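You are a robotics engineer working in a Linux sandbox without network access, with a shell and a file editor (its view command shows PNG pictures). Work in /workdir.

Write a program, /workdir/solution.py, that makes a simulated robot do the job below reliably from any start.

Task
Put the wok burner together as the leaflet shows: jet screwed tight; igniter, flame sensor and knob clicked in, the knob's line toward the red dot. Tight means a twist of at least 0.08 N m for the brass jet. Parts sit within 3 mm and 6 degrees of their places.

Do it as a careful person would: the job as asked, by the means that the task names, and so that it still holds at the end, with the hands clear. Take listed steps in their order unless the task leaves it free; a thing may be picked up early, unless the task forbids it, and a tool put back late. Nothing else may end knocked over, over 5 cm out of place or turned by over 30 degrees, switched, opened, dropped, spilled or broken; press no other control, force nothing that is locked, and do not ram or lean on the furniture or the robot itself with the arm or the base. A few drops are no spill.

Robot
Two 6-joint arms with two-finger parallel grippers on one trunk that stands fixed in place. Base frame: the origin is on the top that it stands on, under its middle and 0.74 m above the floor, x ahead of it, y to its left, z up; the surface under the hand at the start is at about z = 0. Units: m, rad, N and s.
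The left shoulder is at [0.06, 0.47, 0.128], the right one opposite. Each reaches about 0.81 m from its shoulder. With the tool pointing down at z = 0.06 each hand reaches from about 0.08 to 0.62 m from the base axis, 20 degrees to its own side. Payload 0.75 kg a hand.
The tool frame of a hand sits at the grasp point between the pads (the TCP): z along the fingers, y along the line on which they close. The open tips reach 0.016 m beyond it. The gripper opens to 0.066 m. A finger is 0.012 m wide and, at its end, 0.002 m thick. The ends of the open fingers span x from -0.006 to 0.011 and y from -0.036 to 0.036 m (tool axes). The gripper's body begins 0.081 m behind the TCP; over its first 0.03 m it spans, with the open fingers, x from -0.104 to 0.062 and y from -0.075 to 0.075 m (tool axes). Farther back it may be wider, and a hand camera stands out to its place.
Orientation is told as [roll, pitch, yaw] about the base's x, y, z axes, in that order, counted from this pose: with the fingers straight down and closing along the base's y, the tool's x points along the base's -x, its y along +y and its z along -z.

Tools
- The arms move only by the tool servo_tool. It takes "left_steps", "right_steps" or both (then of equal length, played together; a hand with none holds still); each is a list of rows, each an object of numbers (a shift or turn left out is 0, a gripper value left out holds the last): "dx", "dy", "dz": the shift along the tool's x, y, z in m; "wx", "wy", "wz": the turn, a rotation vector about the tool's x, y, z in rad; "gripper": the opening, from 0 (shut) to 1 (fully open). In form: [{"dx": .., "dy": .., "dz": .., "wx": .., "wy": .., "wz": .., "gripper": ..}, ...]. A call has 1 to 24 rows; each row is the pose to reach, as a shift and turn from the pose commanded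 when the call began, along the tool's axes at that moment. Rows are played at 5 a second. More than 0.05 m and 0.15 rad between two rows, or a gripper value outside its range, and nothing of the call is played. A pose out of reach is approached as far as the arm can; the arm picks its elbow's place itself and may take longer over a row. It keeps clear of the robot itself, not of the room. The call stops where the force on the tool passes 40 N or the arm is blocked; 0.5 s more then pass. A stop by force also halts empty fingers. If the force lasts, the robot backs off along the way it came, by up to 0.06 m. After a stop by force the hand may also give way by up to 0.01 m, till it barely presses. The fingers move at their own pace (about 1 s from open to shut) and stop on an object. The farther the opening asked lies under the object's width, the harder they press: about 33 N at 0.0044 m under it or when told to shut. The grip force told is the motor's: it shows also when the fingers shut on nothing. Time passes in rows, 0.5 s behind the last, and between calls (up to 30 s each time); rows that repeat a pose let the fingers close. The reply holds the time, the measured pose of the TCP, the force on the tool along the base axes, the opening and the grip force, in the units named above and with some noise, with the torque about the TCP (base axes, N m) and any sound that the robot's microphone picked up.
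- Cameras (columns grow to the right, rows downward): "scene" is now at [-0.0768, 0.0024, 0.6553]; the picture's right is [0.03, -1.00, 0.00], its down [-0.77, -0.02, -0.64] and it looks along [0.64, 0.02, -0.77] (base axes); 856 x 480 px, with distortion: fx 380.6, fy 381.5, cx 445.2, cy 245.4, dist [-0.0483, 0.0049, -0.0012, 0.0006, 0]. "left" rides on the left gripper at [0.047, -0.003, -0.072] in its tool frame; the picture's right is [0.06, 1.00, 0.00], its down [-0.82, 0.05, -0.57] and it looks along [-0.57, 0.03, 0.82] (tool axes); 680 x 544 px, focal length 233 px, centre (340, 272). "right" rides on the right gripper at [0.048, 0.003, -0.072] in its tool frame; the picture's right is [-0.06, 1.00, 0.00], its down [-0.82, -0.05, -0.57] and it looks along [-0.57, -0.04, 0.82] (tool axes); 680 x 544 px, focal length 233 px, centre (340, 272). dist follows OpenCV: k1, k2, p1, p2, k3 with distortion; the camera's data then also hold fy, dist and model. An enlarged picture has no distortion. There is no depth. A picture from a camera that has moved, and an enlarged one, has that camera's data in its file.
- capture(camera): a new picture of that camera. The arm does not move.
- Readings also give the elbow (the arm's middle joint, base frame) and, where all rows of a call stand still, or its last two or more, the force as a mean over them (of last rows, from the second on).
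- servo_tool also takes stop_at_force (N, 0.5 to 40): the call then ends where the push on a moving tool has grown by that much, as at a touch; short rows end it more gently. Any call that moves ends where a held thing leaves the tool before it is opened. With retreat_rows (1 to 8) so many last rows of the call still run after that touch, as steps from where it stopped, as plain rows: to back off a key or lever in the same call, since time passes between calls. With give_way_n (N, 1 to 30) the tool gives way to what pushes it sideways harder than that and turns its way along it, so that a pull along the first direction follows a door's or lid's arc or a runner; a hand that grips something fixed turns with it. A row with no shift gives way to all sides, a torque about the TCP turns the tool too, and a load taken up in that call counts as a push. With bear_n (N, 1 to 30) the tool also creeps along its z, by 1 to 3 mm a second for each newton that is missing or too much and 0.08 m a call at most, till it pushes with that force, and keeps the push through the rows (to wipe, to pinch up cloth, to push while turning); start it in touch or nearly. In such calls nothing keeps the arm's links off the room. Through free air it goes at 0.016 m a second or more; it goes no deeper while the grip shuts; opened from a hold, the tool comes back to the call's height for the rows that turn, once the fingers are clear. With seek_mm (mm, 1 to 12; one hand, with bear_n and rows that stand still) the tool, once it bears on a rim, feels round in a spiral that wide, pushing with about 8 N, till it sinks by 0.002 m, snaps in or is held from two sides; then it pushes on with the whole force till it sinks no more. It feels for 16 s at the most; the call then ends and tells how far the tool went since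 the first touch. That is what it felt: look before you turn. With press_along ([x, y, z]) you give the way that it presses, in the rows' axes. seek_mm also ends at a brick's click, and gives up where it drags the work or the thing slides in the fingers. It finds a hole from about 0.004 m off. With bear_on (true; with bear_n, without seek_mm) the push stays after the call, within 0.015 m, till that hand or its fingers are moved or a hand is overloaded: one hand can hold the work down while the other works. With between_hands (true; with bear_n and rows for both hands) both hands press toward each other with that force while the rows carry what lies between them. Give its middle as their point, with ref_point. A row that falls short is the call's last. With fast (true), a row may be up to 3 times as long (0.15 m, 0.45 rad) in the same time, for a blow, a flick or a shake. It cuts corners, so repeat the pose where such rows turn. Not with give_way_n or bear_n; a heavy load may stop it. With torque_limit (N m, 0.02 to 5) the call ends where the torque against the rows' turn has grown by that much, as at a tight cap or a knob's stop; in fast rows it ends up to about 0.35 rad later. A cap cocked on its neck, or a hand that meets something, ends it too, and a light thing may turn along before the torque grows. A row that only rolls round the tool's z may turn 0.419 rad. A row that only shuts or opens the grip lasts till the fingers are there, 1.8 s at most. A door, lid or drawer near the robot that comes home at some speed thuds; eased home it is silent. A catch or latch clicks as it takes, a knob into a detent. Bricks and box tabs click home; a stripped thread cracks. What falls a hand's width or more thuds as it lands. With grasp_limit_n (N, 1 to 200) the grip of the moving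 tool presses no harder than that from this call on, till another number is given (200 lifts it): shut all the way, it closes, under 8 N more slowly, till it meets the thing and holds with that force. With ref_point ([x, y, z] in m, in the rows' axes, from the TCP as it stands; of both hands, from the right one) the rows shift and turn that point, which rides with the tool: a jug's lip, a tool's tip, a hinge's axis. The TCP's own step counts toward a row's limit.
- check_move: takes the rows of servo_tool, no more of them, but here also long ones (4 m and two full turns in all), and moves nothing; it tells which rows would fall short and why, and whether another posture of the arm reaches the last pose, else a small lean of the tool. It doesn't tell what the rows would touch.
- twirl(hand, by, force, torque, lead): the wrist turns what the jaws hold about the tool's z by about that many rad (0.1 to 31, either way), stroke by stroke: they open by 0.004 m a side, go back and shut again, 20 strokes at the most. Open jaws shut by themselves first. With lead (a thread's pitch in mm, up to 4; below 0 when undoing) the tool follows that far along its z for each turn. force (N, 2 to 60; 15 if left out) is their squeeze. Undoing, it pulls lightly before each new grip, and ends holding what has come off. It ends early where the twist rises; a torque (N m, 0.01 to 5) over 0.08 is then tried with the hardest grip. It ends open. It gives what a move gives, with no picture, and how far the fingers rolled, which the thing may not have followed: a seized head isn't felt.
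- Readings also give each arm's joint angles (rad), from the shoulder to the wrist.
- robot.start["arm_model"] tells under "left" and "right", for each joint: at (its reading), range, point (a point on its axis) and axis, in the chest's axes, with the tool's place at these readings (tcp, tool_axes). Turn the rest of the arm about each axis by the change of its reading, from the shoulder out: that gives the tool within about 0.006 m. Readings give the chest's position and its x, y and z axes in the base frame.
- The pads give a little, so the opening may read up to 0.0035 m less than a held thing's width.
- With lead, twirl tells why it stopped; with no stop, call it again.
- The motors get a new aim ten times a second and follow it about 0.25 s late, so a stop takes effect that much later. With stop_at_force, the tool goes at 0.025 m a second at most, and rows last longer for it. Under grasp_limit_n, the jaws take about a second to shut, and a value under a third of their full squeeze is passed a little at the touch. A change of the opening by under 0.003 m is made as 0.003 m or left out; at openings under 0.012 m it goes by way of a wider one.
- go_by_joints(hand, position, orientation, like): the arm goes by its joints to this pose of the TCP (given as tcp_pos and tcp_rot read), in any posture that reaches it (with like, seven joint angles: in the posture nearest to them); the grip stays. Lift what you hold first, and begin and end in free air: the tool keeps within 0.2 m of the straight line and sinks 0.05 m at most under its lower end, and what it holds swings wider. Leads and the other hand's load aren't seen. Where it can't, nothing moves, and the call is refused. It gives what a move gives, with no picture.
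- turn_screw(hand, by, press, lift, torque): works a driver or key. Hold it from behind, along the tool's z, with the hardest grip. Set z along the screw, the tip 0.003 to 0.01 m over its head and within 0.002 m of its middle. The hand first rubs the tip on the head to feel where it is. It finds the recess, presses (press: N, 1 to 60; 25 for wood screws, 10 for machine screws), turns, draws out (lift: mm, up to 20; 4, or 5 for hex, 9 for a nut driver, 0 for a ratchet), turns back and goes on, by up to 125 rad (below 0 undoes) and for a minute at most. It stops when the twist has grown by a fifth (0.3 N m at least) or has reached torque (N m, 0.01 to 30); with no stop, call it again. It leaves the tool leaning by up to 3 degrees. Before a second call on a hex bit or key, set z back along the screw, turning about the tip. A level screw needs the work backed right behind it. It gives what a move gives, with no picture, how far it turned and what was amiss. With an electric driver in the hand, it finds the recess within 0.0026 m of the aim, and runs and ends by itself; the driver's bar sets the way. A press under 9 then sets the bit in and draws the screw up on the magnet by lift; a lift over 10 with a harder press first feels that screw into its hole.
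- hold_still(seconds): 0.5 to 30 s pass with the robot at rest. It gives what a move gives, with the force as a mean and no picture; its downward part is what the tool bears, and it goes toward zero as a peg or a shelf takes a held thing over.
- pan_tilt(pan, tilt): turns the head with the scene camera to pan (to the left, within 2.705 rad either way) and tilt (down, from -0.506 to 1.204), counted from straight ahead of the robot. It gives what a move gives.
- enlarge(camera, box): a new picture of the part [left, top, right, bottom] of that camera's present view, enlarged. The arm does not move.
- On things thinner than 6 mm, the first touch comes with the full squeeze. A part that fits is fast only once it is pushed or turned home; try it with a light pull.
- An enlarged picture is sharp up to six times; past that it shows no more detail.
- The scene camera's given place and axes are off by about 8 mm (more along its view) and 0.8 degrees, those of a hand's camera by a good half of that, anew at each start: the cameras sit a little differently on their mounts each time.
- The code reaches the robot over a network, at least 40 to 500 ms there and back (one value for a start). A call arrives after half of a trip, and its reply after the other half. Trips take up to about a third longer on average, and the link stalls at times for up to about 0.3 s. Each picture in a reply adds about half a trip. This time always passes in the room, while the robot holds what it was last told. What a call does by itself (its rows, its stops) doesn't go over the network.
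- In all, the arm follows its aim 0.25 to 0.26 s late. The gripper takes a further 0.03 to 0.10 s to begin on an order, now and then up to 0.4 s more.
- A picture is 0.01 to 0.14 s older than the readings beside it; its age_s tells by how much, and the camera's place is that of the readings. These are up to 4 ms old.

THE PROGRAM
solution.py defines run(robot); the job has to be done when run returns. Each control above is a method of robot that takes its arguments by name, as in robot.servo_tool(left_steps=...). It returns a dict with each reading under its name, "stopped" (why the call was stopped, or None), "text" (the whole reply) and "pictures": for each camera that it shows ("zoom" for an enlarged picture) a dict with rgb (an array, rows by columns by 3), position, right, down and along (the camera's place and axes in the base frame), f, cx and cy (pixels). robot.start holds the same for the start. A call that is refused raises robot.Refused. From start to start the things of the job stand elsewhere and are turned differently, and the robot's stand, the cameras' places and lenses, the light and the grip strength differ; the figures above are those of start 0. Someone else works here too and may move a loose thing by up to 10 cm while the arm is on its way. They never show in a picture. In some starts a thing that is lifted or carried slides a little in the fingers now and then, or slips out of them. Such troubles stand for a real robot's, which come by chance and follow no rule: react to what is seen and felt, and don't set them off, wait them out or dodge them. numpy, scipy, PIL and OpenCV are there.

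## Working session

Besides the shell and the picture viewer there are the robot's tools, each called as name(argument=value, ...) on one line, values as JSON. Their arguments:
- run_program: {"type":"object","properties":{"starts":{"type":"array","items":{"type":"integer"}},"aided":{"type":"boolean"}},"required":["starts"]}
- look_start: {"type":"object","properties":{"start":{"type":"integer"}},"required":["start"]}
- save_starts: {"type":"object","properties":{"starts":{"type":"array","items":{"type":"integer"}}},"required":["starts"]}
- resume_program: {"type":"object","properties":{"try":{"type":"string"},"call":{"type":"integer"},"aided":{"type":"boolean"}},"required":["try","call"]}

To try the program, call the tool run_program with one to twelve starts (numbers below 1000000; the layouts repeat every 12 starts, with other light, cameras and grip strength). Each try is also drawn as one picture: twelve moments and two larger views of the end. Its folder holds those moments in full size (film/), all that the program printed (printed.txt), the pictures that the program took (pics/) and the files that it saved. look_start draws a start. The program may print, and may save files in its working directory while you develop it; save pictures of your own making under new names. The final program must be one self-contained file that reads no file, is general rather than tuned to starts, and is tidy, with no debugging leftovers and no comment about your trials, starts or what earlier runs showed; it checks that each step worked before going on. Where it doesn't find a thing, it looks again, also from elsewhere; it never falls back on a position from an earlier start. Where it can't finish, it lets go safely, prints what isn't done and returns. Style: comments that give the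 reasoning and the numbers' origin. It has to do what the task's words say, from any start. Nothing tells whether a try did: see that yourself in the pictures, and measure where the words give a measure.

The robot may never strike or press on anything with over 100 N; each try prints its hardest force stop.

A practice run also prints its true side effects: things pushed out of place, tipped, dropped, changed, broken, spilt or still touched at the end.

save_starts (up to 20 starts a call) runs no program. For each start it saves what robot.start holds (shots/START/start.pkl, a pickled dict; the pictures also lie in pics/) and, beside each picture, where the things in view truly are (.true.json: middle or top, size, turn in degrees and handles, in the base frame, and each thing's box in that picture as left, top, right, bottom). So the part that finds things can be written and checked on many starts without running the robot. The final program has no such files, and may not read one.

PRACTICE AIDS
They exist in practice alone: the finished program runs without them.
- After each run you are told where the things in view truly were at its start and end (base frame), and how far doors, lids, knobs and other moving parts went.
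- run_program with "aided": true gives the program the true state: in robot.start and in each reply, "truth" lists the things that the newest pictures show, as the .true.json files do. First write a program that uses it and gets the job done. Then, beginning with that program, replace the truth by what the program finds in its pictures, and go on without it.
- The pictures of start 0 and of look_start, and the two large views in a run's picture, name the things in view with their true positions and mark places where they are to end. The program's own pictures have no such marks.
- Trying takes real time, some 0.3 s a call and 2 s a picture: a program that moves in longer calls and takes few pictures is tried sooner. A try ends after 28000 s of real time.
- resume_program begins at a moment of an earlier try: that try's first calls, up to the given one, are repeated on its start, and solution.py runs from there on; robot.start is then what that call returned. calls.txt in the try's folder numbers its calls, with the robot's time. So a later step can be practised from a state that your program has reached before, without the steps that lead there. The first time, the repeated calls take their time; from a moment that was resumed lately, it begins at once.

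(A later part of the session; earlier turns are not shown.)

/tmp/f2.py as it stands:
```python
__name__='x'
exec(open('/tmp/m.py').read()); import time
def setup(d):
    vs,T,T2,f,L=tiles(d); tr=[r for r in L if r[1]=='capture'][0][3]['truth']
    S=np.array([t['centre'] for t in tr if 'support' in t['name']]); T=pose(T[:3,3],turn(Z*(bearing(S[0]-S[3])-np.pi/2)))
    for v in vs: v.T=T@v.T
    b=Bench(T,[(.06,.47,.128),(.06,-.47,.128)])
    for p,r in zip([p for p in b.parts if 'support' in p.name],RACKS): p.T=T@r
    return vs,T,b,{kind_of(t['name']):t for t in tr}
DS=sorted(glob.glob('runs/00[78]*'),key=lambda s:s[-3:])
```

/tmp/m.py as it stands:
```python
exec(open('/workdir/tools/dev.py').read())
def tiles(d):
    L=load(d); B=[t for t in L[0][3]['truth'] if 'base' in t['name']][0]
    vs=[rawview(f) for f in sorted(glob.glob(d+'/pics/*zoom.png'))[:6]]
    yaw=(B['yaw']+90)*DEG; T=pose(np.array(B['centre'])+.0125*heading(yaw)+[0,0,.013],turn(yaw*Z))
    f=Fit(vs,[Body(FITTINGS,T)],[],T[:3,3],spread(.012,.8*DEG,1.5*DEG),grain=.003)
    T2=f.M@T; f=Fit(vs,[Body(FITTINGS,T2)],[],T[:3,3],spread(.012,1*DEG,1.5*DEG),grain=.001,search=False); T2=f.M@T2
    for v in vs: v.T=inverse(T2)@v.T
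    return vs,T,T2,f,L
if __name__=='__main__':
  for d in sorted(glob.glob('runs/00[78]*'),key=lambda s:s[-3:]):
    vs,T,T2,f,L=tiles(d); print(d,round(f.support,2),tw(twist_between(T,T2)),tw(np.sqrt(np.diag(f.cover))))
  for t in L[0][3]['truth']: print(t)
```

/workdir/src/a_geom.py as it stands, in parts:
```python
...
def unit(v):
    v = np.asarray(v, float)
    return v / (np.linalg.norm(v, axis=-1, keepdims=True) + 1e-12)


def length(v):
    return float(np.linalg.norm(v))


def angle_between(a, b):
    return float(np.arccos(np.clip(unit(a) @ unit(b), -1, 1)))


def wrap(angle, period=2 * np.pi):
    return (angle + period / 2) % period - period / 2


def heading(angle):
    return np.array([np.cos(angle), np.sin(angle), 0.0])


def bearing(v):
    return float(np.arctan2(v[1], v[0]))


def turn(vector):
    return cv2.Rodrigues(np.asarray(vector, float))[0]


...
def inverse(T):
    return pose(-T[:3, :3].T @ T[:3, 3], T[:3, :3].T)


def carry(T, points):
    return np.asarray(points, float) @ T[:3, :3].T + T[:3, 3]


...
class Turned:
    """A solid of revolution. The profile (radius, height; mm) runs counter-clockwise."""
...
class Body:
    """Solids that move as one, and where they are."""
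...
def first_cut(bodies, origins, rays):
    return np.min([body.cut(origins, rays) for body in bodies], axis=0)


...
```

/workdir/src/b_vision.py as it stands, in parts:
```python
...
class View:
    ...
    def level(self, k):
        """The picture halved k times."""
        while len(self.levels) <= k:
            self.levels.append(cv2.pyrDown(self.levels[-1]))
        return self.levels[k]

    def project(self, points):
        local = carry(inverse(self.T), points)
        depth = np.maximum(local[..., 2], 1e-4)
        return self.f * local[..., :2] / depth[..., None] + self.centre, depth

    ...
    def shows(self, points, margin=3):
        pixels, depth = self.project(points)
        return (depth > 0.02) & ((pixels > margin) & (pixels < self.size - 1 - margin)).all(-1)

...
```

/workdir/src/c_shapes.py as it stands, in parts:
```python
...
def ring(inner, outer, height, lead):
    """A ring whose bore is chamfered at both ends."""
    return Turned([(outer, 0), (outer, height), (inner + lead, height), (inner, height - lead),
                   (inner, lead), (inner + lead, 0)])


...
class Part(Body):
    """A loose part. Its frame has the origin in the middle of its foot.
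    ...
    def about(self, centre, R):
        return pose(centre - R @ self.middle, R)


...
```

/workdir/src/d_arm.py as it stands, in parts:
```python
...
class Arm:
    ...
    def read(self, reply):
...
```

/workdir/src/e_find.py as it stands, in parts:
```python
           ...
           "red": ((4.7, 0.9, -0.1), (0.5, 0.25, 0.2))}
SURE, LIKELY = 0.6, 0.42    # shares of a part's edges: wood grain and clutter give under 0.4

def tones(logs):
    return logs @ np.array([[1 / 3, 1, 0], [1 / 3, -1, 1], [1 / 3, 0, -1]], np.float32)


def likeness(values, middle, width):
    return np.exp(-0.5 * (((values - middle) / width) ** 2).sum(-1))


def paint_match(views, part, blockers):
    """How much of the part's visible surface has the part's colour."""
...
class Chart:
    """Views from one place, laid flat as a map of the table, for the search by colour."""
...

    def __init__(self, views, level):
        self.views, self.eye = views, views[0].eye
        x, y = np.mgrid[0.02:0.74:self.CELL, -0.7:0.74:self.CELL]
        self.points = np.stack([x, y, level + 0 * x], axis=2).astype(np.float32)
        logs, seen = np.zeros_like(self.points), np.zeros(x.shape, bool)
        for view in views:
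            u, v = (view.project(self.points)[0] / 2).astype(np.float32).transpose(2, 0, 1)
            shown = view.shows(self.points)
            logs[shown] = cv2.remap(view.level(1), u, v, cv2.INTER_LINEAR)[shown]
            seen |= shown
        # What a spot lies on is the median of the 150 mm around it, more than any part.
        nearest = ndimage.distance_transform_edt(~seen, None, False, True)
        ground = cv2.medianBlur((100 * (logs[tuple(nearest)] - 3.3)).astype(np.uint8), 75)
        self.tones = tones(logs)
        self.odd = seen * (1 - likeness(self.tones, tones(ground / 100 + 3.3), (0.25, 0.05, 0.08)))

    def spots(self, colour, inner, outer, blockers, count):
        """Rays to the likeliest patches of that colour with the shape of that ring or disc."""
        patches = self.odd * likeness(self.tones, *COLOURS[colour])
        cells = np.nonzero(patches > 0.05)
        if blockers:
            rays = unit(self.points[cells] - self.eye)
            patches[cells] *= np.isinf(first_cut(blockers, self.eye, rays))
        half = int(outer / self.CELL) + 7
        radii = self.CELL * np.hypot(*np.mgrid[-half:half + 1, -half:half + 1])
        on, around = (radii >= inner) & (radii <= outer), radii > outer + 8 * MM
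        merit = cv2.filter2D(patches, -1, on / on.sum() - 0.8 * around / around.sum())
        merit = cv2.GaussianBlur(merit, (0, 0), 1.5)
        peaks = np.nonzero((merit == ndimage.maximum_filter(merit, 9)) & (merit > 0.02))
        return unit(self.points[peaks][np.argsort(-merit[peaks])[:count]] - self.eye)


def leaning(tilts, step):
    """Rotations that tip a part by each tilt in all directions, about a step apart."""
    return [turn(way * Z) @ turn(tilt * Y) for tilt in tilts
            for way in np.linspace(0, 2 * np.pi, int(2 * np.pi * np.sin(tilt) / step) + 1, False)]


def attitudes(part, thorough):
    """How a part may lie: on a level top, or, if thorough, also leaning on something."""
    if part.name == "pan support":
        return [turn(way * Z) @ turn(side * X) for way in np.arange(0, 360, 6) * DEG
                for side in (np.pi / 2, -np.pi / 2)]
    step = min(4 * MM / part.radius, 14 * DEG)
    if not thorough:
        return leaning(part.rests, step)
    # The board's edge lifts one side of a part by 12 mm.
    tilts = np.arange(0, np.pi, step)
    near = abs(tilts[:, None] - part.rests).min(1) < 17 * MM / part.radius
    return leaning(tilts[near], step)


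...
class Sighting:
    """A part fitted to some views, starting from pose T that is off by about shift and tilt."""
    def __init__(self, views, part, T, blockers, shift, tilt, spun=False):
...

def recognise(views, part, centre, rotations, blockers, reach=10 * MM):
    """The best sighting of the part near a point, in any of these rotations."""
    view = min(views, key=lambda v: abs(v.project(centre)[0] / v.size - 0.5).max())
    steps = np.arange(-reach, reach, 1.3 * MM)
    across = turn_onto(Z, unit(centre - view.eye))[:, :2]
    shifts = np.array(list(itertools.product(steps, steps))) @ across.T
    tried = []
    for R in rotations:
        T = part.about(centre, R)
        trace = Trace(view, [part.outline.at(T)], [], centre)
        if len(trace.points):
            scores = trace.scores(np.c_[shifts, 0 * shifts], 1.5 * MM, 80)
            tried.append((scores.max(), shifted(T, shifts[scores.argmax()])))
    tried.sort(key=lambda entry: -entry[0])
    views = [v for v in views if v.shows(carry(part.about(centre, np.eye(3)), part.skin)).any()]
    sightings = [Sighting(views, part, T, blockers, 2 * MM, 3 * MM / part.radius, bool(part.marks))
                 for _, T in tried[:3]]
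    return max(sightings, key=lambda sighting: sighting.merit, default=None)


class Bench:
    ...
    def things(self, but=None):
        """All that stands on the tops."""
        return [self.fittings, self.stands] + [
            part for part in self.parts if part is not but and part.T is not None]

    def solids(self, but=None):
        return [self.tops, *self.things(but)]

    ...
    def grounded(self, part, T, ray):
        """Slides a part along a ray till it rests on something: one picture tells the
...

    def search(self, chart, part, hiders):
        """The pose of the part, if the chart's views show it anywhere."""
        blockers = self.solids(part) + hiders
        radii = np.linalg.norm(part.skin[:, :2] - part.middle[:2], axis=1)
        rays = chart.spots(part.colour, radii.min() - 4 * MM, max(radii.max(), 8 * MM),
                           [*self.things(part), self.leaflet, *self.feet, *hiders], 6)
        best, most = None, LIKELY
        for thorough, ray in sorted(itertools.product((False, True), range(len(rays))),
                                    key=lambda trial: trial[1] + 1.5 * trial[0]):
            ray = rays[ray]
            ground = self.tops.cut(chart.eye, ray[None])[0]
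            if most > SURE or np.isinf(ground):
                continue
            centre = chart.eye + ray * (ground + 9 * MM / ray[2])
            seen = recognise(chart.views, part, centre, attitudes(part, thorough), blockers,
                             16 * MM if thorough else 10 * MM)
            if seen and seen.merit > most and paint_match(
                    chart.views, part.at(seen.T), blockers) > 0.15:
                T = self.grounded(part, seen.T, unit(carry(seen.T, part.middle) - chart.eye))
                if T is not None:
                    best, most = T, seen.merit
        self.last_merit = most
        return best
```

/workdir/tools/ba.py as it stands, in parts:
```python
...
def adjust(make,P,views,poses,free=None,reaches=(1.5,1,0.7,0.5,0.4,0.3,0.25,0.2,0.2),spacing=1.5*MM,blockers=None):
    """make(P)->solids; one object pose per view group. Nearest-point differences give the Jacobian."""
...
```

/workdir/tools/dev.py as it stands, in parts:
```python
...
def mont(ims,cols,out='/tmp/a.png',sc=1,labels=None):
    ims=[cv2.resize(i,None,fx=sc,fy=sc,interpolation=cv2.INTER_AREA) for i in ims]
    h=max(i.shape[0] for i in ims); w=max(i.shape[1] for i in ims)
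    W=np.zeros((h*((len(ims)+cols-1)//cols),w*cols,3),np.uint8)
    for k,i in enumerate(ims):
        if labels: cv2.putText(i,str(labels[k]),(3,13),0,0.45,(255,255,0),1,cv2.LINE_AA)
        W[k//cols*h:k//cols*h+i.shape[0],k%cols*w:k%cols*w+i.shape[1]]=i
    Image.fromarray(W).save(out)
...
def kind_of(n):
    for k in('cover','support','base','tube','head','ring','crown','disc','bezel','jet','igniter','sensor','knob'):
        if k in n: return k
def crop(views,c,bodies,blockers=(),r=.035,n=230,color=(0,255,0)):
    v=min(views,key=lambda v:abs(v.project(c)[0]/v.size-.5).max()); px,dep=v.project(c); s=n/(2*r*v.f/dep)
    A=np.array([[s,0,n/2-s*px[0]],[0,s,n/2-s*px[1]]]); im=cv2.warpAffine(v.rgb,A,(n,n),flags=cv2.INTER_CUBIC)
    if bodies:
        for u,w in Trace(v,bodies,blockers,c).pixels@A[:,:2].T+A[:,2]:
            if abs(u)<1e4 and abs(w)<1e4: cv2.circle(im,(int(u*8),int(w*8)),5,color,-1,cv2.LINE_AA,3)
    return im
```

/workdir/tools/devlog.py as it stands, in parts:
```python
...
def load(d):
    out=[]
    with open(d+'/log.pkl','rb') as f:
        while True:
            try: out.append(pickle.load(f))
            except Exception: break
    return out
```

View /tmp/a.png

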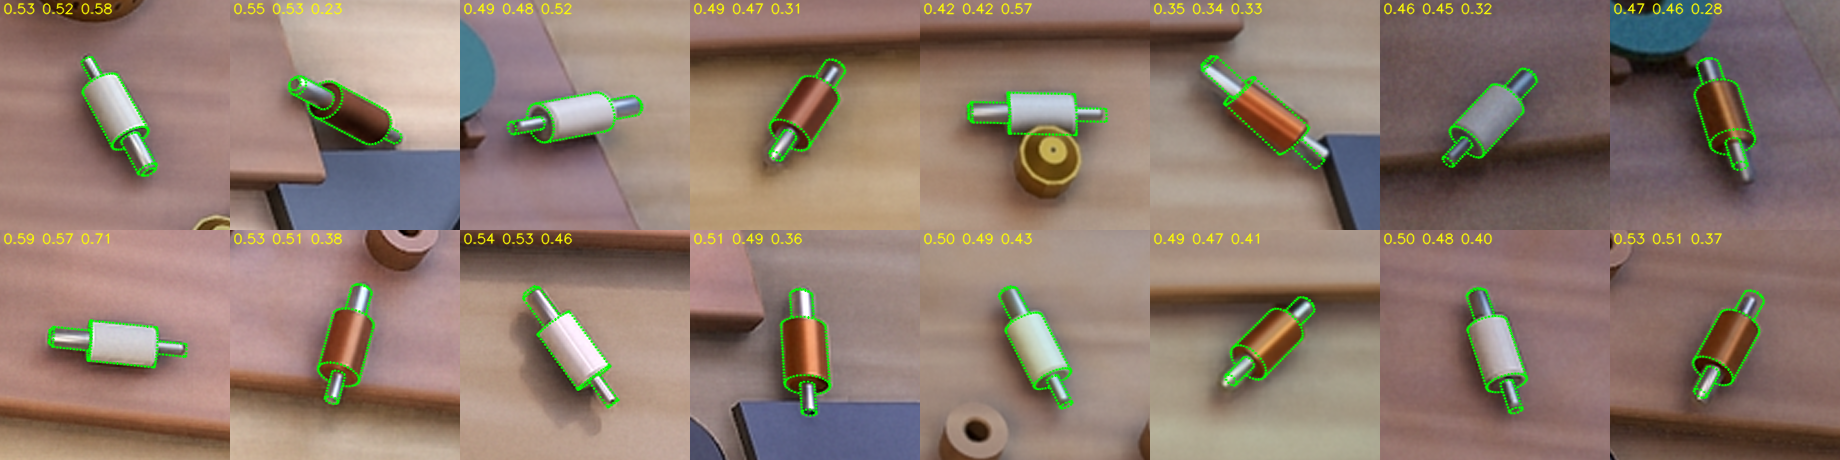

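```bash
cd /workdir && cat > /tmp/f3.py <<'E'
exec(open('/workdir/tools/ba.py').read()); exec(open('/tmp/f2.py').read())
def mk(P):
    g=type('g',(),P); return [Turned([(0,0),(g.f,0),(g.f,g.a),(g.R,g.a),(g.R,g.b),(g.t,g.b),(g.t,g.H),(0,g.H)])]
ims=[];lab=[]; SS=[setup(d) for d in DS]
for k,t0 in((1,1.9),(2,2.4)):
    P=dict(f=3,a=12,R=6,b=32,t=t0,H=41); V=[];PP=[]
    for vs,T,b,tr in SS:
        p=b.parts[k]; p=Part(p.name,p.colour,mk(P),[],1,[]); t=tr[kind_of(p.name)]; c=np.array(t['centre']); s=recognise(vs,p,c,leaning([t['tilt']*DEG],10*DEG),b.solids(p),.003)
        s2=Sighting(vs,p,p.about(carry(s.T,p.middle),s.T[:3,:3]@turn(np.pi*X)),b.solids(p),.002,.1)
        lab.append('%.2f %.2f'%(s.support,s2.support)); s=max(s,s2,key=lambda s:s.support)
        ims.append(crop(vs,c,[p.at(s.T)],r=.028)); V.append([v for v in vs if v.shows(c)]); PP.append(s.T)
    adjust(mk,P,V,PP,free=['f','a','R','b','t'],reaches=(.5,.4,.3,.3),spacing=.0008)
mont(ims[8:],8,labels=lab[8:])
E
python /tmp/f3.py
```

```text
support [0.6  0.64 0.57 0.57 0.49 0.54 0.57 0.8  0.57 0.62 0.58 0.58 0.58 0.57 0.6  0.55 0.59 0.62 0.61 0.57]
f=2.53(0.05), a=11.65(0.10), R=5.80(0.03), b=31.61(0.11), t=0.97(0.04)
support [0.59 0.54 0.4  0.47 0.47 0.61 0.61 0.5  0.58 0.63 0.54 0.61 0.62]
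f=2.30(0.07), a=11.91(0.14), R=5.81(0.03), b=31.65(0.15), t=1.50(0.06)
```

View /tmp/a.png

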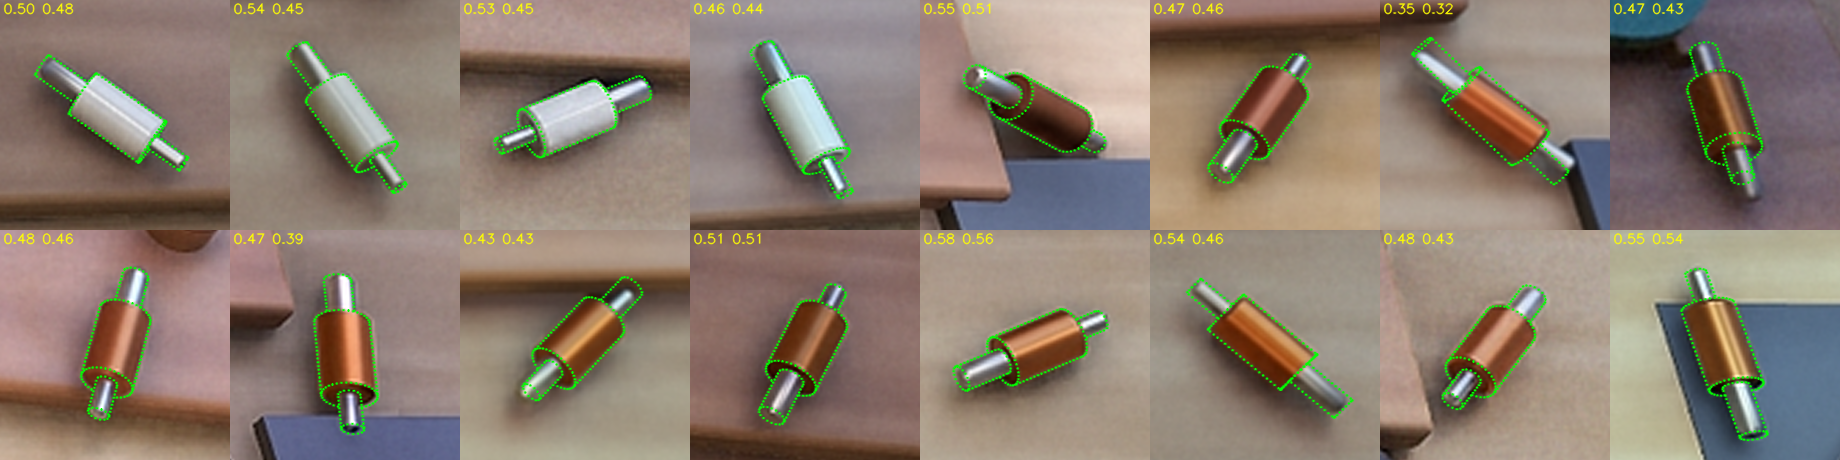

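```bash
cd /workdir && sed -i 's/        return unit(self.points\[peaks\]\[np.argsort(-merit\[peaks\])\[:count\]\] - self.eye)/        best = np.argsort(-merit[peaks])[:count]\n        return list(zip(merit[peaks][best], unit(self.points[peaks][best] - self.eye)))/' src/e_find.py && cat > /tmp/f3.py <<'E'
exec(open('/tmp/f2.py').read())
for d in DS:
    vs,T,b,tr=setup(d); ch=Chart(vs,T[2,3]-.037); out=d[-3:]
    for p in sorted(b.parts,key=lambda p:-p.radius):
        if p.T is not None: continue
        t=tr[kind_of(p.name)]; c=np.array(t['centre']); radii=np.linalg.norm(p.skin[:,:2],axis=1)
        sp=ch.spots(p.colour,radii.min()-.004,max(radii.max(),.008),[*b.things(p),b.leaflet,*b.feet],8)
        e=np.array([length(np.cross(r,c-ch.eye)) for m,r in sp]); m=np.array([m for m,r in sp]); k=e.argmin()
        out+=' %s %2.0f/%2.0f(%2.0f)'%(kind_of(p.name)[:3],m[k]*100,max([0,*m[e>.03]])*100,e[k]/MM)
        p.T=p.about(c,np.eye(3))
    print(out)
E
python /tmp/f3.py
```

```text
120 cov 47/19( 0) rin 71/13( 2) hea 55/21( 1) tub 60/45( 5) dis 40/40( 3) bez 34/ 6( 4) cro 34/17( 0) ign 58/68( 4) sen 25/30( 4) kno 58/46( 5) jet 51/19( 1)
121 cov 43/14( 3) rin 60/26( 2) hea 61/30( 0) tub 44/32( 1) dis 48/34( 3) bez 37/ 3( 3) cro 30/45( 3) ign 56/58( 4) sen 34/43(283) kno 46/30( 3) jet 45/46( 4)
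122 cov 51/22( 1) rin 60/11( 4) hea 58/36( 2) tub 53/43( 5) dis 46/58( 2) bez 37/ 6( 3) cro 36/19( 2) ign 52/59( 4) sen 45/37( 2) kno 26/60(150) jet 52/19( 1)
123 cov 47/26( 2) rin 56/10( 4) hea 48/23( 3) tub 52/34( 6) dis 32/29( 1) bez 28/ 7( 3) cro 17/13( 4) ign 42/48( 2) sen 38/34( 1) kno 32/32(172) jet 54/11( 4)
124 cov 40/17( 1) rin 51/10( 3) hea 58/24( 0) tub 45/32( 3) dis 37/40( 3) bez 33/ 5( 2) cro 49/21( 1) ign 63/59( 3) sen 39/55(240) kno 27/44( 4) jet 48/39( 2)
125 cov 49/18( 1) rin 51/10( 3) hea 34/21( 3) tub 37/35( 6) dis 31/21( 1) bez 14/ 2( 2) cro 36/16( 1) ign 38/42(128) sen 47/35( 2) kno 31/25( 2) jet 59/10( 1)
126 cov 17/19( 2) rin 50/13( 3) hea 50/28( 1) tub 52/33(12) dis 42/31( 4) bez 31/ 9( 4) cro 35/21( 1) ign 44/50( 2) sen 47/44( 4) kno 47/39( 4) jet 44/28( 1)
127 cov 39/19( 1) rin 58/10( 3) hea 63/24( 1) tub 57/46( 5) dis 46/46( 1) bez 33/ 5( 2) cro 32/20( 2) ign 56/61( 2) sen 48/38( 3) kno 48/50( 2) jet 60/20( 2)
128 cov 49/25( 1) rin 64/13( 2) hea 48/33( 3) tub 54/35( 6) dis 45/54( 1) bez 32/ 6( 2) cro 37/27( 0) ign 58/62( 2) sen 52/28( 2) kno 48/58( 3) jet 56/49( 2)
129 cov 37/20( 1) rin 39/ 9( 3) hea 63/22( 1) tub 54/44( 6) dis 46/23( 2) bez 16/ 3( 4) cro 24/18( 4) ign 53/63(112) sen 39/42( 2) kno 29/28( 4) jet 47/31( 4)
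130 cov 60/27( 1) rin 69/12( 2) hea 37/31( 3) tub 43/36( 5) dis 48/64( 2) bez 32/ 5( 1) cro 42/14( 1) ign 54/58( 1) sen 49/24( 1) kno 46/68( 2) jet 61/ 8( 2)
131 cov 66/20( 2) rin 72/13( 2) hea 26/34(19) tub 38/39( 3) dis 25/49( 4) bez 30/15( 3) cro 29/18( 2) ign 43/53( 1) sen 38/22( 2) kno 40/57( 3) jet 59/18( 4)
```

```bash
cd /workdir && cat > /tmp/f4.py <<'E'
exec(open('/tmp/f2.py').read())
ims=[]
for d in [DS[i] for i in(1,2,9,11)]:
    vs,T,b,tr=setup(d); ch=Chart(vs,T[2,3]-.037)
    M=np.linalg.inv(np.array([[1 / 3, 1, 0], [1 / 3, -1, 1], [1 / 3, 0, -1]])); im=(np.exp(ch.tones@M)-30).clip(0,255).astype(np.uint8).copy()
    for p in sorted(b.parts,key=lambda p:-p.radius):
        if p.T is not None: continue
        t=tr[kind_of(p.name)]; c=np.array(t['centre']); radii=np.linalg.norm(p.skin[:,:2],axis=1)
        for m,r in ch.spots(p.colour,radii.min()-.004,max(radii.max(),.008),[*b.things(p),b.leaflet,*b.feet],4):
            q=ch.eye+r*(T[2,3]-.037-ch.eye[2])/r[2]; cv2.putText(im,kind_of(p.name)[:2],(int((q[1]+.7)*500)-5,int((q[0]-.02)*500)+3),0,.35,(0,255,0))
        p.T=p.about(c,np.eye(3))
    ims+=[im,cv2.cvtColor((ch.odd*255).astype(np.uint8),cv2.COLOR_GRAY2RGB)]
mont(ims,2)
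E
python /tmp/f4.py
```

```text
(no output)
```

View /tmp/a.png

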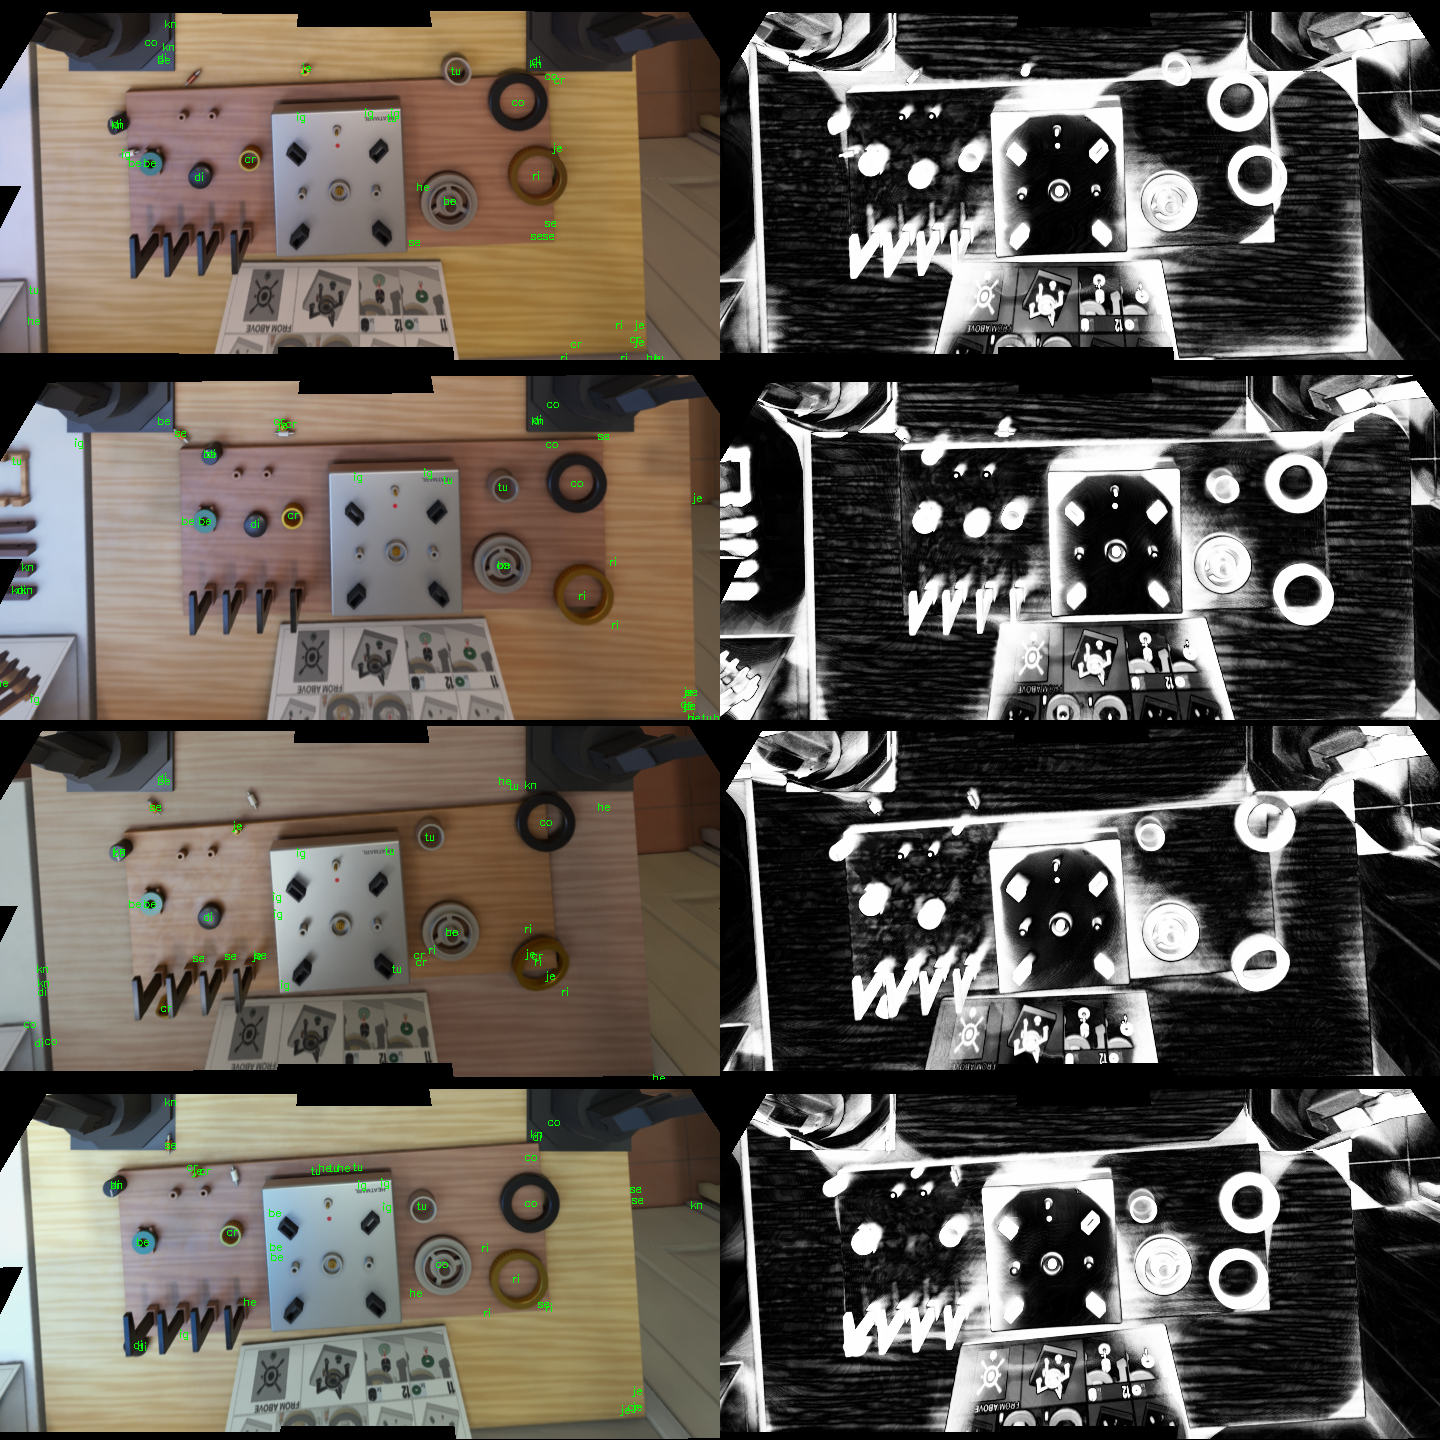

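```bash
cd /workdir && python - <<'E'
s=open('src/e_find.py').read()
a=s.index('    def __init__(self, views, level):'); b=s.index('    def spots(')
s=s[:a]+'''    def __init__(self, views, tops):
        self.views, self.eye = views, views[0].eye
        x, y = np.mgrid[0.02:0.74:self.CELL, -0.7:0.74:self.CELL]
        self.points = np.dstack([x, y, tops.T[2, 3] + (BOARD + 8) * MM + 0 * x]).astype(np.float32)
        self.tones, seen = np.zeros_like(self.points), np.zeros(x.shape, bool)
        for view in views:
            u, v = (view.project(self.points)[0] / 2).astype(np.float32).transpose(2, 0, 1)
            shown = view.shows(self.points)
            self.tones[shown] = tones(cv2.remap(view.level(1), u, v, cv2.INTER_LINEAR)[shown])
            seen |= shown
        rays = unit(self.points - self.eye).reshape(-1, 3)
        heights = self.eye[2] + rays[:, 2] * tops.cut(self.eye, rays) - tops.T[2, 3]
        heights = (heights.reshape(x.shape) / MM).round()
        # A spot is odd where it differs from the surface that belongs there: the steel, the
        # base's sides, the board, the table, or the dark plates under the arms.
        plates = (x < 0.165) & (abs(abs(y) - 0.46) < 0.105)
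        surfaces = [(heights == 0, 5), ((heights < 0) & (heights > BOARD), 5), (heights == BOARD, 5),
                    ((heights == TABLE) & ~plates, 13), (plates & (y > 0), 13), (plates & (y < 0), 13)]
        self.odd = (seen & (heights >= TABLE)).astype(np.float32)
        for area, doubt in surfaces:
            if (area & seen).any():
                near = ndimage.maximum_filter(area, doubt)
                self.odd[near] *= 1 - self.plainness(area & seen)[near]

    def plainness(self, area):
        """How like its surface each spot is. Shade is followed by a mean over some 30 mm
        that leaves out what stands out."""
        ground = np.median(self.tones[area], axis=0)
        for _ in range(3):
            weights = area * (likeness(self.tones, ground, (0.2, 0.04, 0.07)) + 1e-3)
            sums = np.dstack([self.tones * weights[..., None], weights]).astype(np.float32)
            sums = cv2.blur(cv2.blur(sums, (31, 31)), (31, 31))
            ground = sums[..., :3] / (sums[..., 3:] + 1e-9)
        return likeness(self.tones, ground, (0.25, 0.05, 0.08))

'''+s[b:]
open('src/e_find.py','w').write(s)
E
sed -i 's/Chart(vs,T\[2,3\]-.037)/Chart(vs,b.tops)/' /tmp/f[134].py; time python /tmp/f3.py
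```

```text
120 cov 48/21( 2) rin 71/12( 2) hea 71/19( 2) tub 61/27( 5) dis 40/40( 3) bez 34/ 6( 4) cro 34/12( 0) ign 59/74( 4) sen 26/30( 4) kno 58/21( 5) jet 51/ 8( 1)
121 cov 44/12( 1) rin 62/11( 2) hea 69/11( 0) tub 45/21( 1) dis 48/34( 3) bez 37/ 2( 3) cro 30/20( 3) ign 53/17( 4) sen 30/31( 4) kno 46/17( 3) jet 45/24( 4)
122 cov 51/22( 1) rin 60/11( 4) hea 70/17( 1) tub 54/18( 5) dis 46/20( 2) bez 37/ 6( 3) cro 36/14( 2) ign 52/20( 4) sen 45/31( 2) kno 25/20( 1) jet 52/10( 1)
123 cov 45/30( 2) rin 56/ 9( 4) hea 64/15( 2) tub 51/12( 6) dis 33/22( 1) bez 28/ 7( 3) cro 17/13( 4) ign 42/13( 2) sen 38/20( 1) kno 24/21( 1) jet 54/11( 4)
124 cov 40/12( 1) rin 52/10( 2) hea 67/21( 0) tub 46/18( 3) dis 37/14( 3) bez 33/ 4( 2) cro 49/16( 1) ign 64/67( 3) sen 34/45( 7) kno 18/17( 2) jet 48/40( 2)
125 cov 50/21( 1) rin 52/10( 3) hea 47/14( 2) tub 43/21( 6) dis 32/22( 1) bez 14/ 2( 2) cro 37/17( 1) ign 32/14( 1) sen 47/37( 2) kno 33/14( 2) jet 59/ 8( 1)
126 cov 17/12( 2) rin 51/10( 3) hea 53/18( 1) tub 44/22( 7) dis 42/30( 4) bez 31/ 6( 4) cro 36/18( 1) ign 45/27( 3) sen 47/37( 4) kno 47/14( 4) jet 45/11( 1)
127 cov 39/18( 1) rin 59/11( 3) hea 70/15( 1) tub 56/19( 5) dis 46/33( 1) bez 33/ 5( 2) cro 32/20( 2) ign 55/15( 2) sen 48/27( 1) kno 49/39( 2) jet 60/13( 2)
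128 cov 49/20( 1) rin 64/14( 2) hea 59/19( 1) tub 53/25( 3) dis 44/30( 1) bez 32/ 6( 2) cro 37/22( 0) ign 59/19( 2) sen 52/25( 2) kno 37/15( 2) jet 56/49( 2)
129 cov 42/21( 1) rin 40/ 9( 3) hea 69/12( 1) tub 55/20( 6) dis 46/20( 2) bez 16/ 2( 4) cro 24/15( 4) ign 46/39( 2) sen 39/42( 2) kno 29/23( 3) jet 47/31( 4)
130 cov 60/31( 1) rin 69/12( 2) hea 60/18( 1) tub 44/23( 5) dis 48/34( 2) bez 32/ 5( 1) cro 42/14( 1) ign 56/19( 1) sen 50/24( 1) kno 47/17( 2) jet 61/ 7( 2)
131 cov 67/22( 2) rin 73/13( 2) hea 46/15( 2) tub 43/24( 7) dis 25/31( 4) bez 30/ 7( 3) cro 29/17( 2) ign 46/18( 1) sen 38/19( 2) kno 40/18( 3) jet 59/10( 4)
real	0m17.274s
user	0m16.809s
sys	0m0.583s
```

```bash
cd /workdir && python - <<'E'
s=open('src/e_find.py').read()
a=s.index('    def search(self, chart')
s=s[:a]+'''    def heights(self, points, but=None):
        """How high whatever stands under these points reaches."""
        above = np.atleast_2d(points) * [1, 1, 0] + 0.3 * Z
        return 0.3 - first_cut(self.solids(but), above, 0 * above - Z)

    def level_around(self, part, centre):
        around = [centre + share * part.radius * heading(k * 22.5 * DEG)
                  for k in range(16) for share in (0.5, 1.1)]
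        return np.ptp(self.heights(around, part).clip(-1)) < 2 * MM

    def search(self, chart, part, hiders):
        """Poses in which the chart's views may show the part, the likeliest first."""
        blockers, found = self.solids(part) + hiders, []
        radii = np.linalg.norm(part.skin[:, :2] - part.middle[:2], axis=1)
        spots = chart.spots(part.colour, radii.min() - 4 * MM, max(radii.max(), 8 * MM),
                            [*self.things(part), self.leaflet, *self.feet, *hiders], 5)
        for patch, ray in spots:
            ground = self.tops.cut(chart.eye, ray[None])[0]
            if np.isinf(ground) or (found and patch < 0.5 * spots[0][0]):
                continue
            centre = chart.eye + ray * (ground + 9 * MM / ray[2])
            rotations = attitudes(part, self.level_around(part, centre))
            seen = recognise(chart.views, part, centre, rotations, blockers)
            if seen and seen.merit > FAINT:
                paint = paint_match(chart.views, part.at(seen.T), blockers)
                T = self.grounded(part, seen.T, unit(carry(seen.T, part.middle) - chart.eye))
                if paint > 0.15 and T is not None:
                    found.append((seen.merit + 0.4 * patch, T))
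        self.last_merit = sorted([f[0] for f in found])[::-1]
        return [T for _, T in sorted(found, key=lambda entry: -entry[0])]
'''
s=s.replace('''def attitudes(part, thorough):
    """How a part may lie: on a level top, or, if thorough, also leaning on something."""''','''def attitudes(part, level):
    """How a part may lie on a level top, or else leaning on something."""''').replace("if not thorough:","if level:").replace("SURE, LIKELY = 0.6, 0.42 ","SURE, FAINT = 0.55, 0.3 ").replace("reach=10 * MM):","reach=14 * MM):")
open('src/e_find.py','w').write(s)
E
cat > /tmp/f1.py <<'E'
exec(open('/tmp/f2.py').read()); allp={}
for d in DS:
    t0=time.time(); vs,T,b,tr=setup(d); ch=Chart(vs,b.tops); out=''
    for p in sorted(b.parts,key=lambda p:-p.radius):
        if p.T is None:
            c=b.search(ch,p,[]); t=tr[kind_of(p.name)]
            if not c: out+=' %s MISSING'%kind_of(p.name); continue
            p.T=c[0]; e=length(p.centre-t['centre'])/MM; a=angle_between(p.T[:3,2],Z)/DEG-t['tilt']; allp[d,kind_of(p.name)]=p.T
            out+=' %s %.0f/%.0f'%(kind_of(p.name)[:3],100*b.last_merit[0],100*(b.last_merit+[0])[1])+(' [%.0fmm %.0fdeg]'%(e,a) if e>2.5 or abs(a)>3 else '')+(' y%.0f'%(wrap(bearing(p.T[:3,0])-(t['yaw']+90)*DEG,2*np.pi/p.folds)/DEG) if p.folds else '')
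    print(d[-3:],'%.0fs'%(time.time()-t0),out)
pickle.dump(allp,open('/tmp/allp.pkl','wb'))
E
python /tmp/f1.py
```

```text
120 8s  cov 96/0 rin 108/0 hea 99/0 y-16 tub 98/0 dis 90/60 bez 88/0 cro 89/0 ign 75/72 sen 60/58 [277mm 15deg] kno 100/0 y1 jet 94/0
121 10s  cov 88/0 rin 103/0 hea 103/0 y0 tub 94/0 dis 83/57 bez 94/0 cro 93/0 ign 69/0 sen 61/59 [305mm -39deg] kno 89/0 [3mm 125deg] y84 jet 85/64
122 9s  cov 94/0 rin 102/0 hea 99/0 y-0 tub 98/0 dis 89/0 bez 88/0 cro 94/0 ign 53/0 [9mm -22deg] sen 62/57 [1mm -3deg] kno 83/0 y0 jet 89/0 [1mm 3deg]
123 12s  cov 80/62 [3mm 0deg] rin 98/0 hea 97/0 y-0 tub 92/0 dis 78/59 bez 86/0 crown MISSING ign 63/0 [9mm -39deg] sen 56/0 [7mm 42deg] kno 83/49 y-0 jet 85/59 [3mm 2deg]
124 10s  cov 91/0 rin 97/0 hea 98/0 y0 tub 99/0 dis 95/0 bez 91/0 cro 99/0 ign 80/68 [8mm -35deg] sen 64/64 [271mm -40deg] kno 81/0 y0 jet 90/0
125 7s  cov 95/0 rin 102/0 hea 90/0 y0 tub 98/0 dis 71/47 [2mm 6deg] bez 84/0 cro 93/0 ign 66/0 [2mm 9deg] sen 67/61 [2mm -3deg] kno 94/0 y-1 jet 96/0
126 10s  cov 76/0 rin 98/0 hea 92/0 y-0 tub 90/0 dis 97/44 bez 86/0 cro 89/0 ign 66/0 sen 65/63 [9mm 45deg] kno 96/0 y-1 jet 93/0
127 10s  cov 93/0 rin 102/0 hea 102/0 y0 tub 101/0 dis 102/54 bez 91/0 cro 91/58 ign 68/0 sen 71/59 [1mm -3deg] kno 97/55 y0 jet 95/0
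128 6s  cov 95/0 rin 102/0 hea 94/0 y-1 tub 95/0 dis 92/58 bez 90/0 cro 95/0 ign 75/0 [10mm -40deg] sen 77/0 [1mm 3deg] kno 88/0 y-2 jet 95/0
129 13s  cov 88/0 rin 91/0 [15mm -0deg] hea 99/0 y0 tub 97/0 dis 84/0 bez 83/0 cro 37/0 [209mm 69deg] ign 70/50 sen 66/61 kno 86/45 y-2 jet 83/0 [0mm 4deg]
130 8s  cov 99/61 rin 107/0 hea 94/0 y-17 tub 98/67 dis 86/60 bez 89/0 cro 94/0 ign 72/0 sen 60/0 [8mm -19deg] kno 91/0 y1 jet 92/0 [1mm 6deg]
131 8s  cov 102/0 rin 106/0 hea 97/0 y-1 tub 91/56 dis 84/66 [9mm -0deg] bez 93/0 cro 93/65 ign 62/0 sen 58/0 [4mm 0deg] kno 96/0 y-1 jet 92/0 [2mm 4deg]
```

```bash
cd /workdir && cat > /tmp/f5.py <<'E'
exec(open('/tmp/f2.py').read()); allp=pickle.load(open('/tmp/allp.pkl','rb')); ims=[];lab=[]
for a in sys.argv[1:]:
    i,k=a.split(':'); d=DS[int(i)]; vs,T,b,tr=setup(d); p=[p for p in b.parts if kind_of(p.name)==k][0]; p.T=allp[d,k]
    ims.append(crop(vs,p.centre,[p,Body(TOPS[:2]+STANDS,T)],b.things(p),r=max(.04,p.radius*1.2),n=300)); lab.append(a)
    print(a,(p.centre-tr[k]['centre'])/MM,carry(inverse(T),tr[k]['centre'])/MM,tr[k]['tilt'])
mont(ims,6,labels=lab)
E
python /tmp/f5.py 0:sensor 1:sensor 9:ring 11:disc 0:head 3:jet
```

```text
0:sensor [245.68 126.15  25.18] [-160.07 -440.89  -47.  ] 114
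1:sensor [278.72 120.26  28.1 ] [-203.1  -294.77  -51.  ] 90
9:ring [-10.08  -6.05   8.67] [142.36 392.85 -39.  ] 12
11:disc [-5.87  2.66  6.58] [ 175.42 -413.46  -48.  ] 11
0:head [-0.94 -0.38 -0.56] [ 59.01 215.49 -33.  ] 0
3:jet [-1.32  2.14  0.44] [-216.13 -227.93  -49.  ] 0
```

View /tmp/a.png

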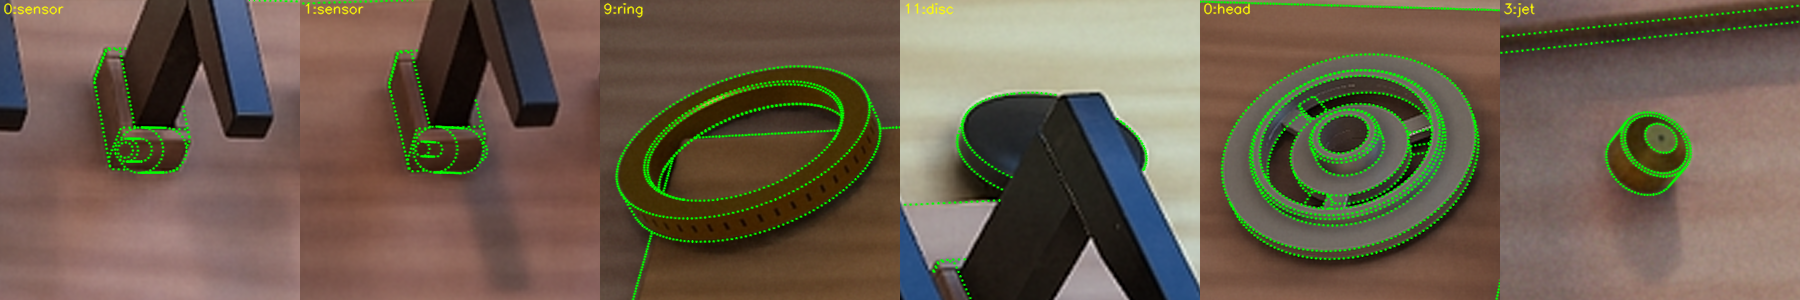

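```bash
cd /workdir && cat > /tmp/f6.py <<'E'
exec(open('/workdir/tools/ba.py').read()); exec(open('/tmp/f2.py').read()); allp=pickle.load(open('/tmp/allp.pkl','rb'))
SS={d:setup(d) for d in DS}
def go(k,mk,P,skip=()):
    V=[];PP=[]
    for i,d in enumerate(DS):
        if i in skip: continue
        vs=SS[d][0]; T=allp[d,k]; V.append([min(vs,key=lambda v:abs(v.project(T[:3,3])[0]/v.size-.5).max())]); PP.append(T)
    print(k); adjust(lambda P:mk(type('g',(),P)),P,V,PP,reaches=(1,.7,.5,.4,.3,.3),spacing=.0012)
go('head',lambda g:[Turned([(g.a,0),(20.5,0),(20.5,g.z0),(g.b,g.z0),(g.b,g.z1),(g.c,g.z1),(g.c,g.z3-1.2),(g.c-1.2,g.z3),(g.a,g.z3)]),Turned([(g.d,g.z0),(56,g.z0),(56,12.9),(g.e,12.9),(g.e,g.z2-1.2),(g.e-1.2,g.z2),(g.d,g.z2)])]+[box((-37.7,-26),(-g.w,g.w),(g.s0,g.s1),k*120*DEG) for k in range(3)],dict(a=10.8,b=26.1,c=15.1,d=37.8,e=42.4,z0=6.9,z1=12.9,z2=18.8,z3=23.4,w=4,s0=6.9,s1=12.9),(0,10))
go('tube',lambda g:[ring(g.r,26,g.h,g.c)],dict(r=21.1,h=26,c=1))
go('ring',lambda g:[ring(g.r,56,g.h,g.c)],dict(r=43,h=13,c=1))
go('crown',lambda g:[ring(g.r,21,g.h,g.c)],dict(r=15.3,h=18,c=1),(3,9))
go('bezel',lambda g:[ring(g.r,23,g.h,g.c)],dict(r=8.4,h=5,c=.7))
go('cover',lambda g:[Turned([(g.r,g.z),(42.3,g.z),(42.3,5.8),(58,5.8),(58,g.h-g.c),(58-g.c,g.h),(g.r+g.d,g.h),(g.r,g.h-g.d)])],dict(r=38,z=0,h=11.9,c=2,d=2))
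go('disc',lambda g:[Turned([(0,0),(14.8,0),(14.8,5),(23,5),(23,g.a),(21,g.b),(12,g.c),(0,13.7)])],dict(a=9.5,b=11,c=13),(5,11))
go('jet',lambda g:[Turned([(0,0),(8.9,0),(8.9,g.a),(g.b,g.a),(g.c,g.h),(0,g.h)])],dict(a=13,b=8,c=4,h=17),(1,))
go('knob',lambda g:[Turned([(0,0),(17,0),(17,g.a),(g.b,g.h),(0,g.h)]),box((g.x0,g.x1),(-g.w,g.w),(g.h,g.h+.2))],dict(a=20,b=15,h=22,x0=3,x1=15,w=1.5),(1,))
E
python /tmp/f6.py
```

```text
head
support [0.78 0.71 0.73 0.74 0.72 0.71 0.74 0.73 0.73 0.79]
a=10.82(0.03), b=26.05(0.02), c=15.06(0.03), d=37.86(0.02), e=42.46(0.02), z0=7.17(0.04), z1=13.01(0.04), z2=18.86(0.03), z3=23.54(0.05), w=4.88(0.04), s0=7.75(0.13), s1=12.19(0.07)
tube
support [0.74 0.77 0.73 0.73 0.81 0.81 0.74 0.77 0.74 0.76 0.81 0.76]
r=21.32(0.02), h=25.04(0.13), c=0.43(0.05)
ring
support [0.8  0.8  0.8  0.76 0.79 0.83 0.8  0.81 0.78 0.75 0.8  0.81]
r=42.93(0.02), h=13.11(0.03), c=1.01(0.02)
crown
support [0.88 0.9  0.9  0.79 0.9  0.85 0.88 0.91 0.89 0.91]
r=16.16(0.03), h=18.15(0.10), c=0.03(0.03)
bezel
support [0.75 0.84 0.73 0.78 0.81 0.84 0.74 0.8  0.83 0.8  0.76 0.84]
r=8.77(0.03), h=4.81(0.08), c=0.02(0.04)
cover
support [0.77 0.73 0.75 0.66 0.76 0.75 0.67 0.77 0.75 0.72 0.75 0.75]
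r=37.98(0.02), z=0.09(0.07), h=12.05(0.05), c=1.88(0.02), d=1.92(0.02)
disc
support [0.72 0.65 0.69 0.66 0.76 0.73 0.77 0.59 0.68 0.64]
a=10.10(0.10), b=12.48(0.10), c=13.00(0.58)
jet
support [0.8  0.8  0.69 0.77 0.77 0.86 0.73 0.79 0.71 0.68 0.73]
a=13.14(0.24), b=7.67(0.04), c=3.93(0.05), h=17.25(0.32)
knob
support [0.83 0.77 0.78 0.79 0.85 0.83 0.81 0.8  0.8  0.79 0.85]
a=20.74(0.15), b=15.19(0.03), h=23.37(0.16), x0=0.89(0.20), x1=15.09(0.17), w=1.45(0.04)
```

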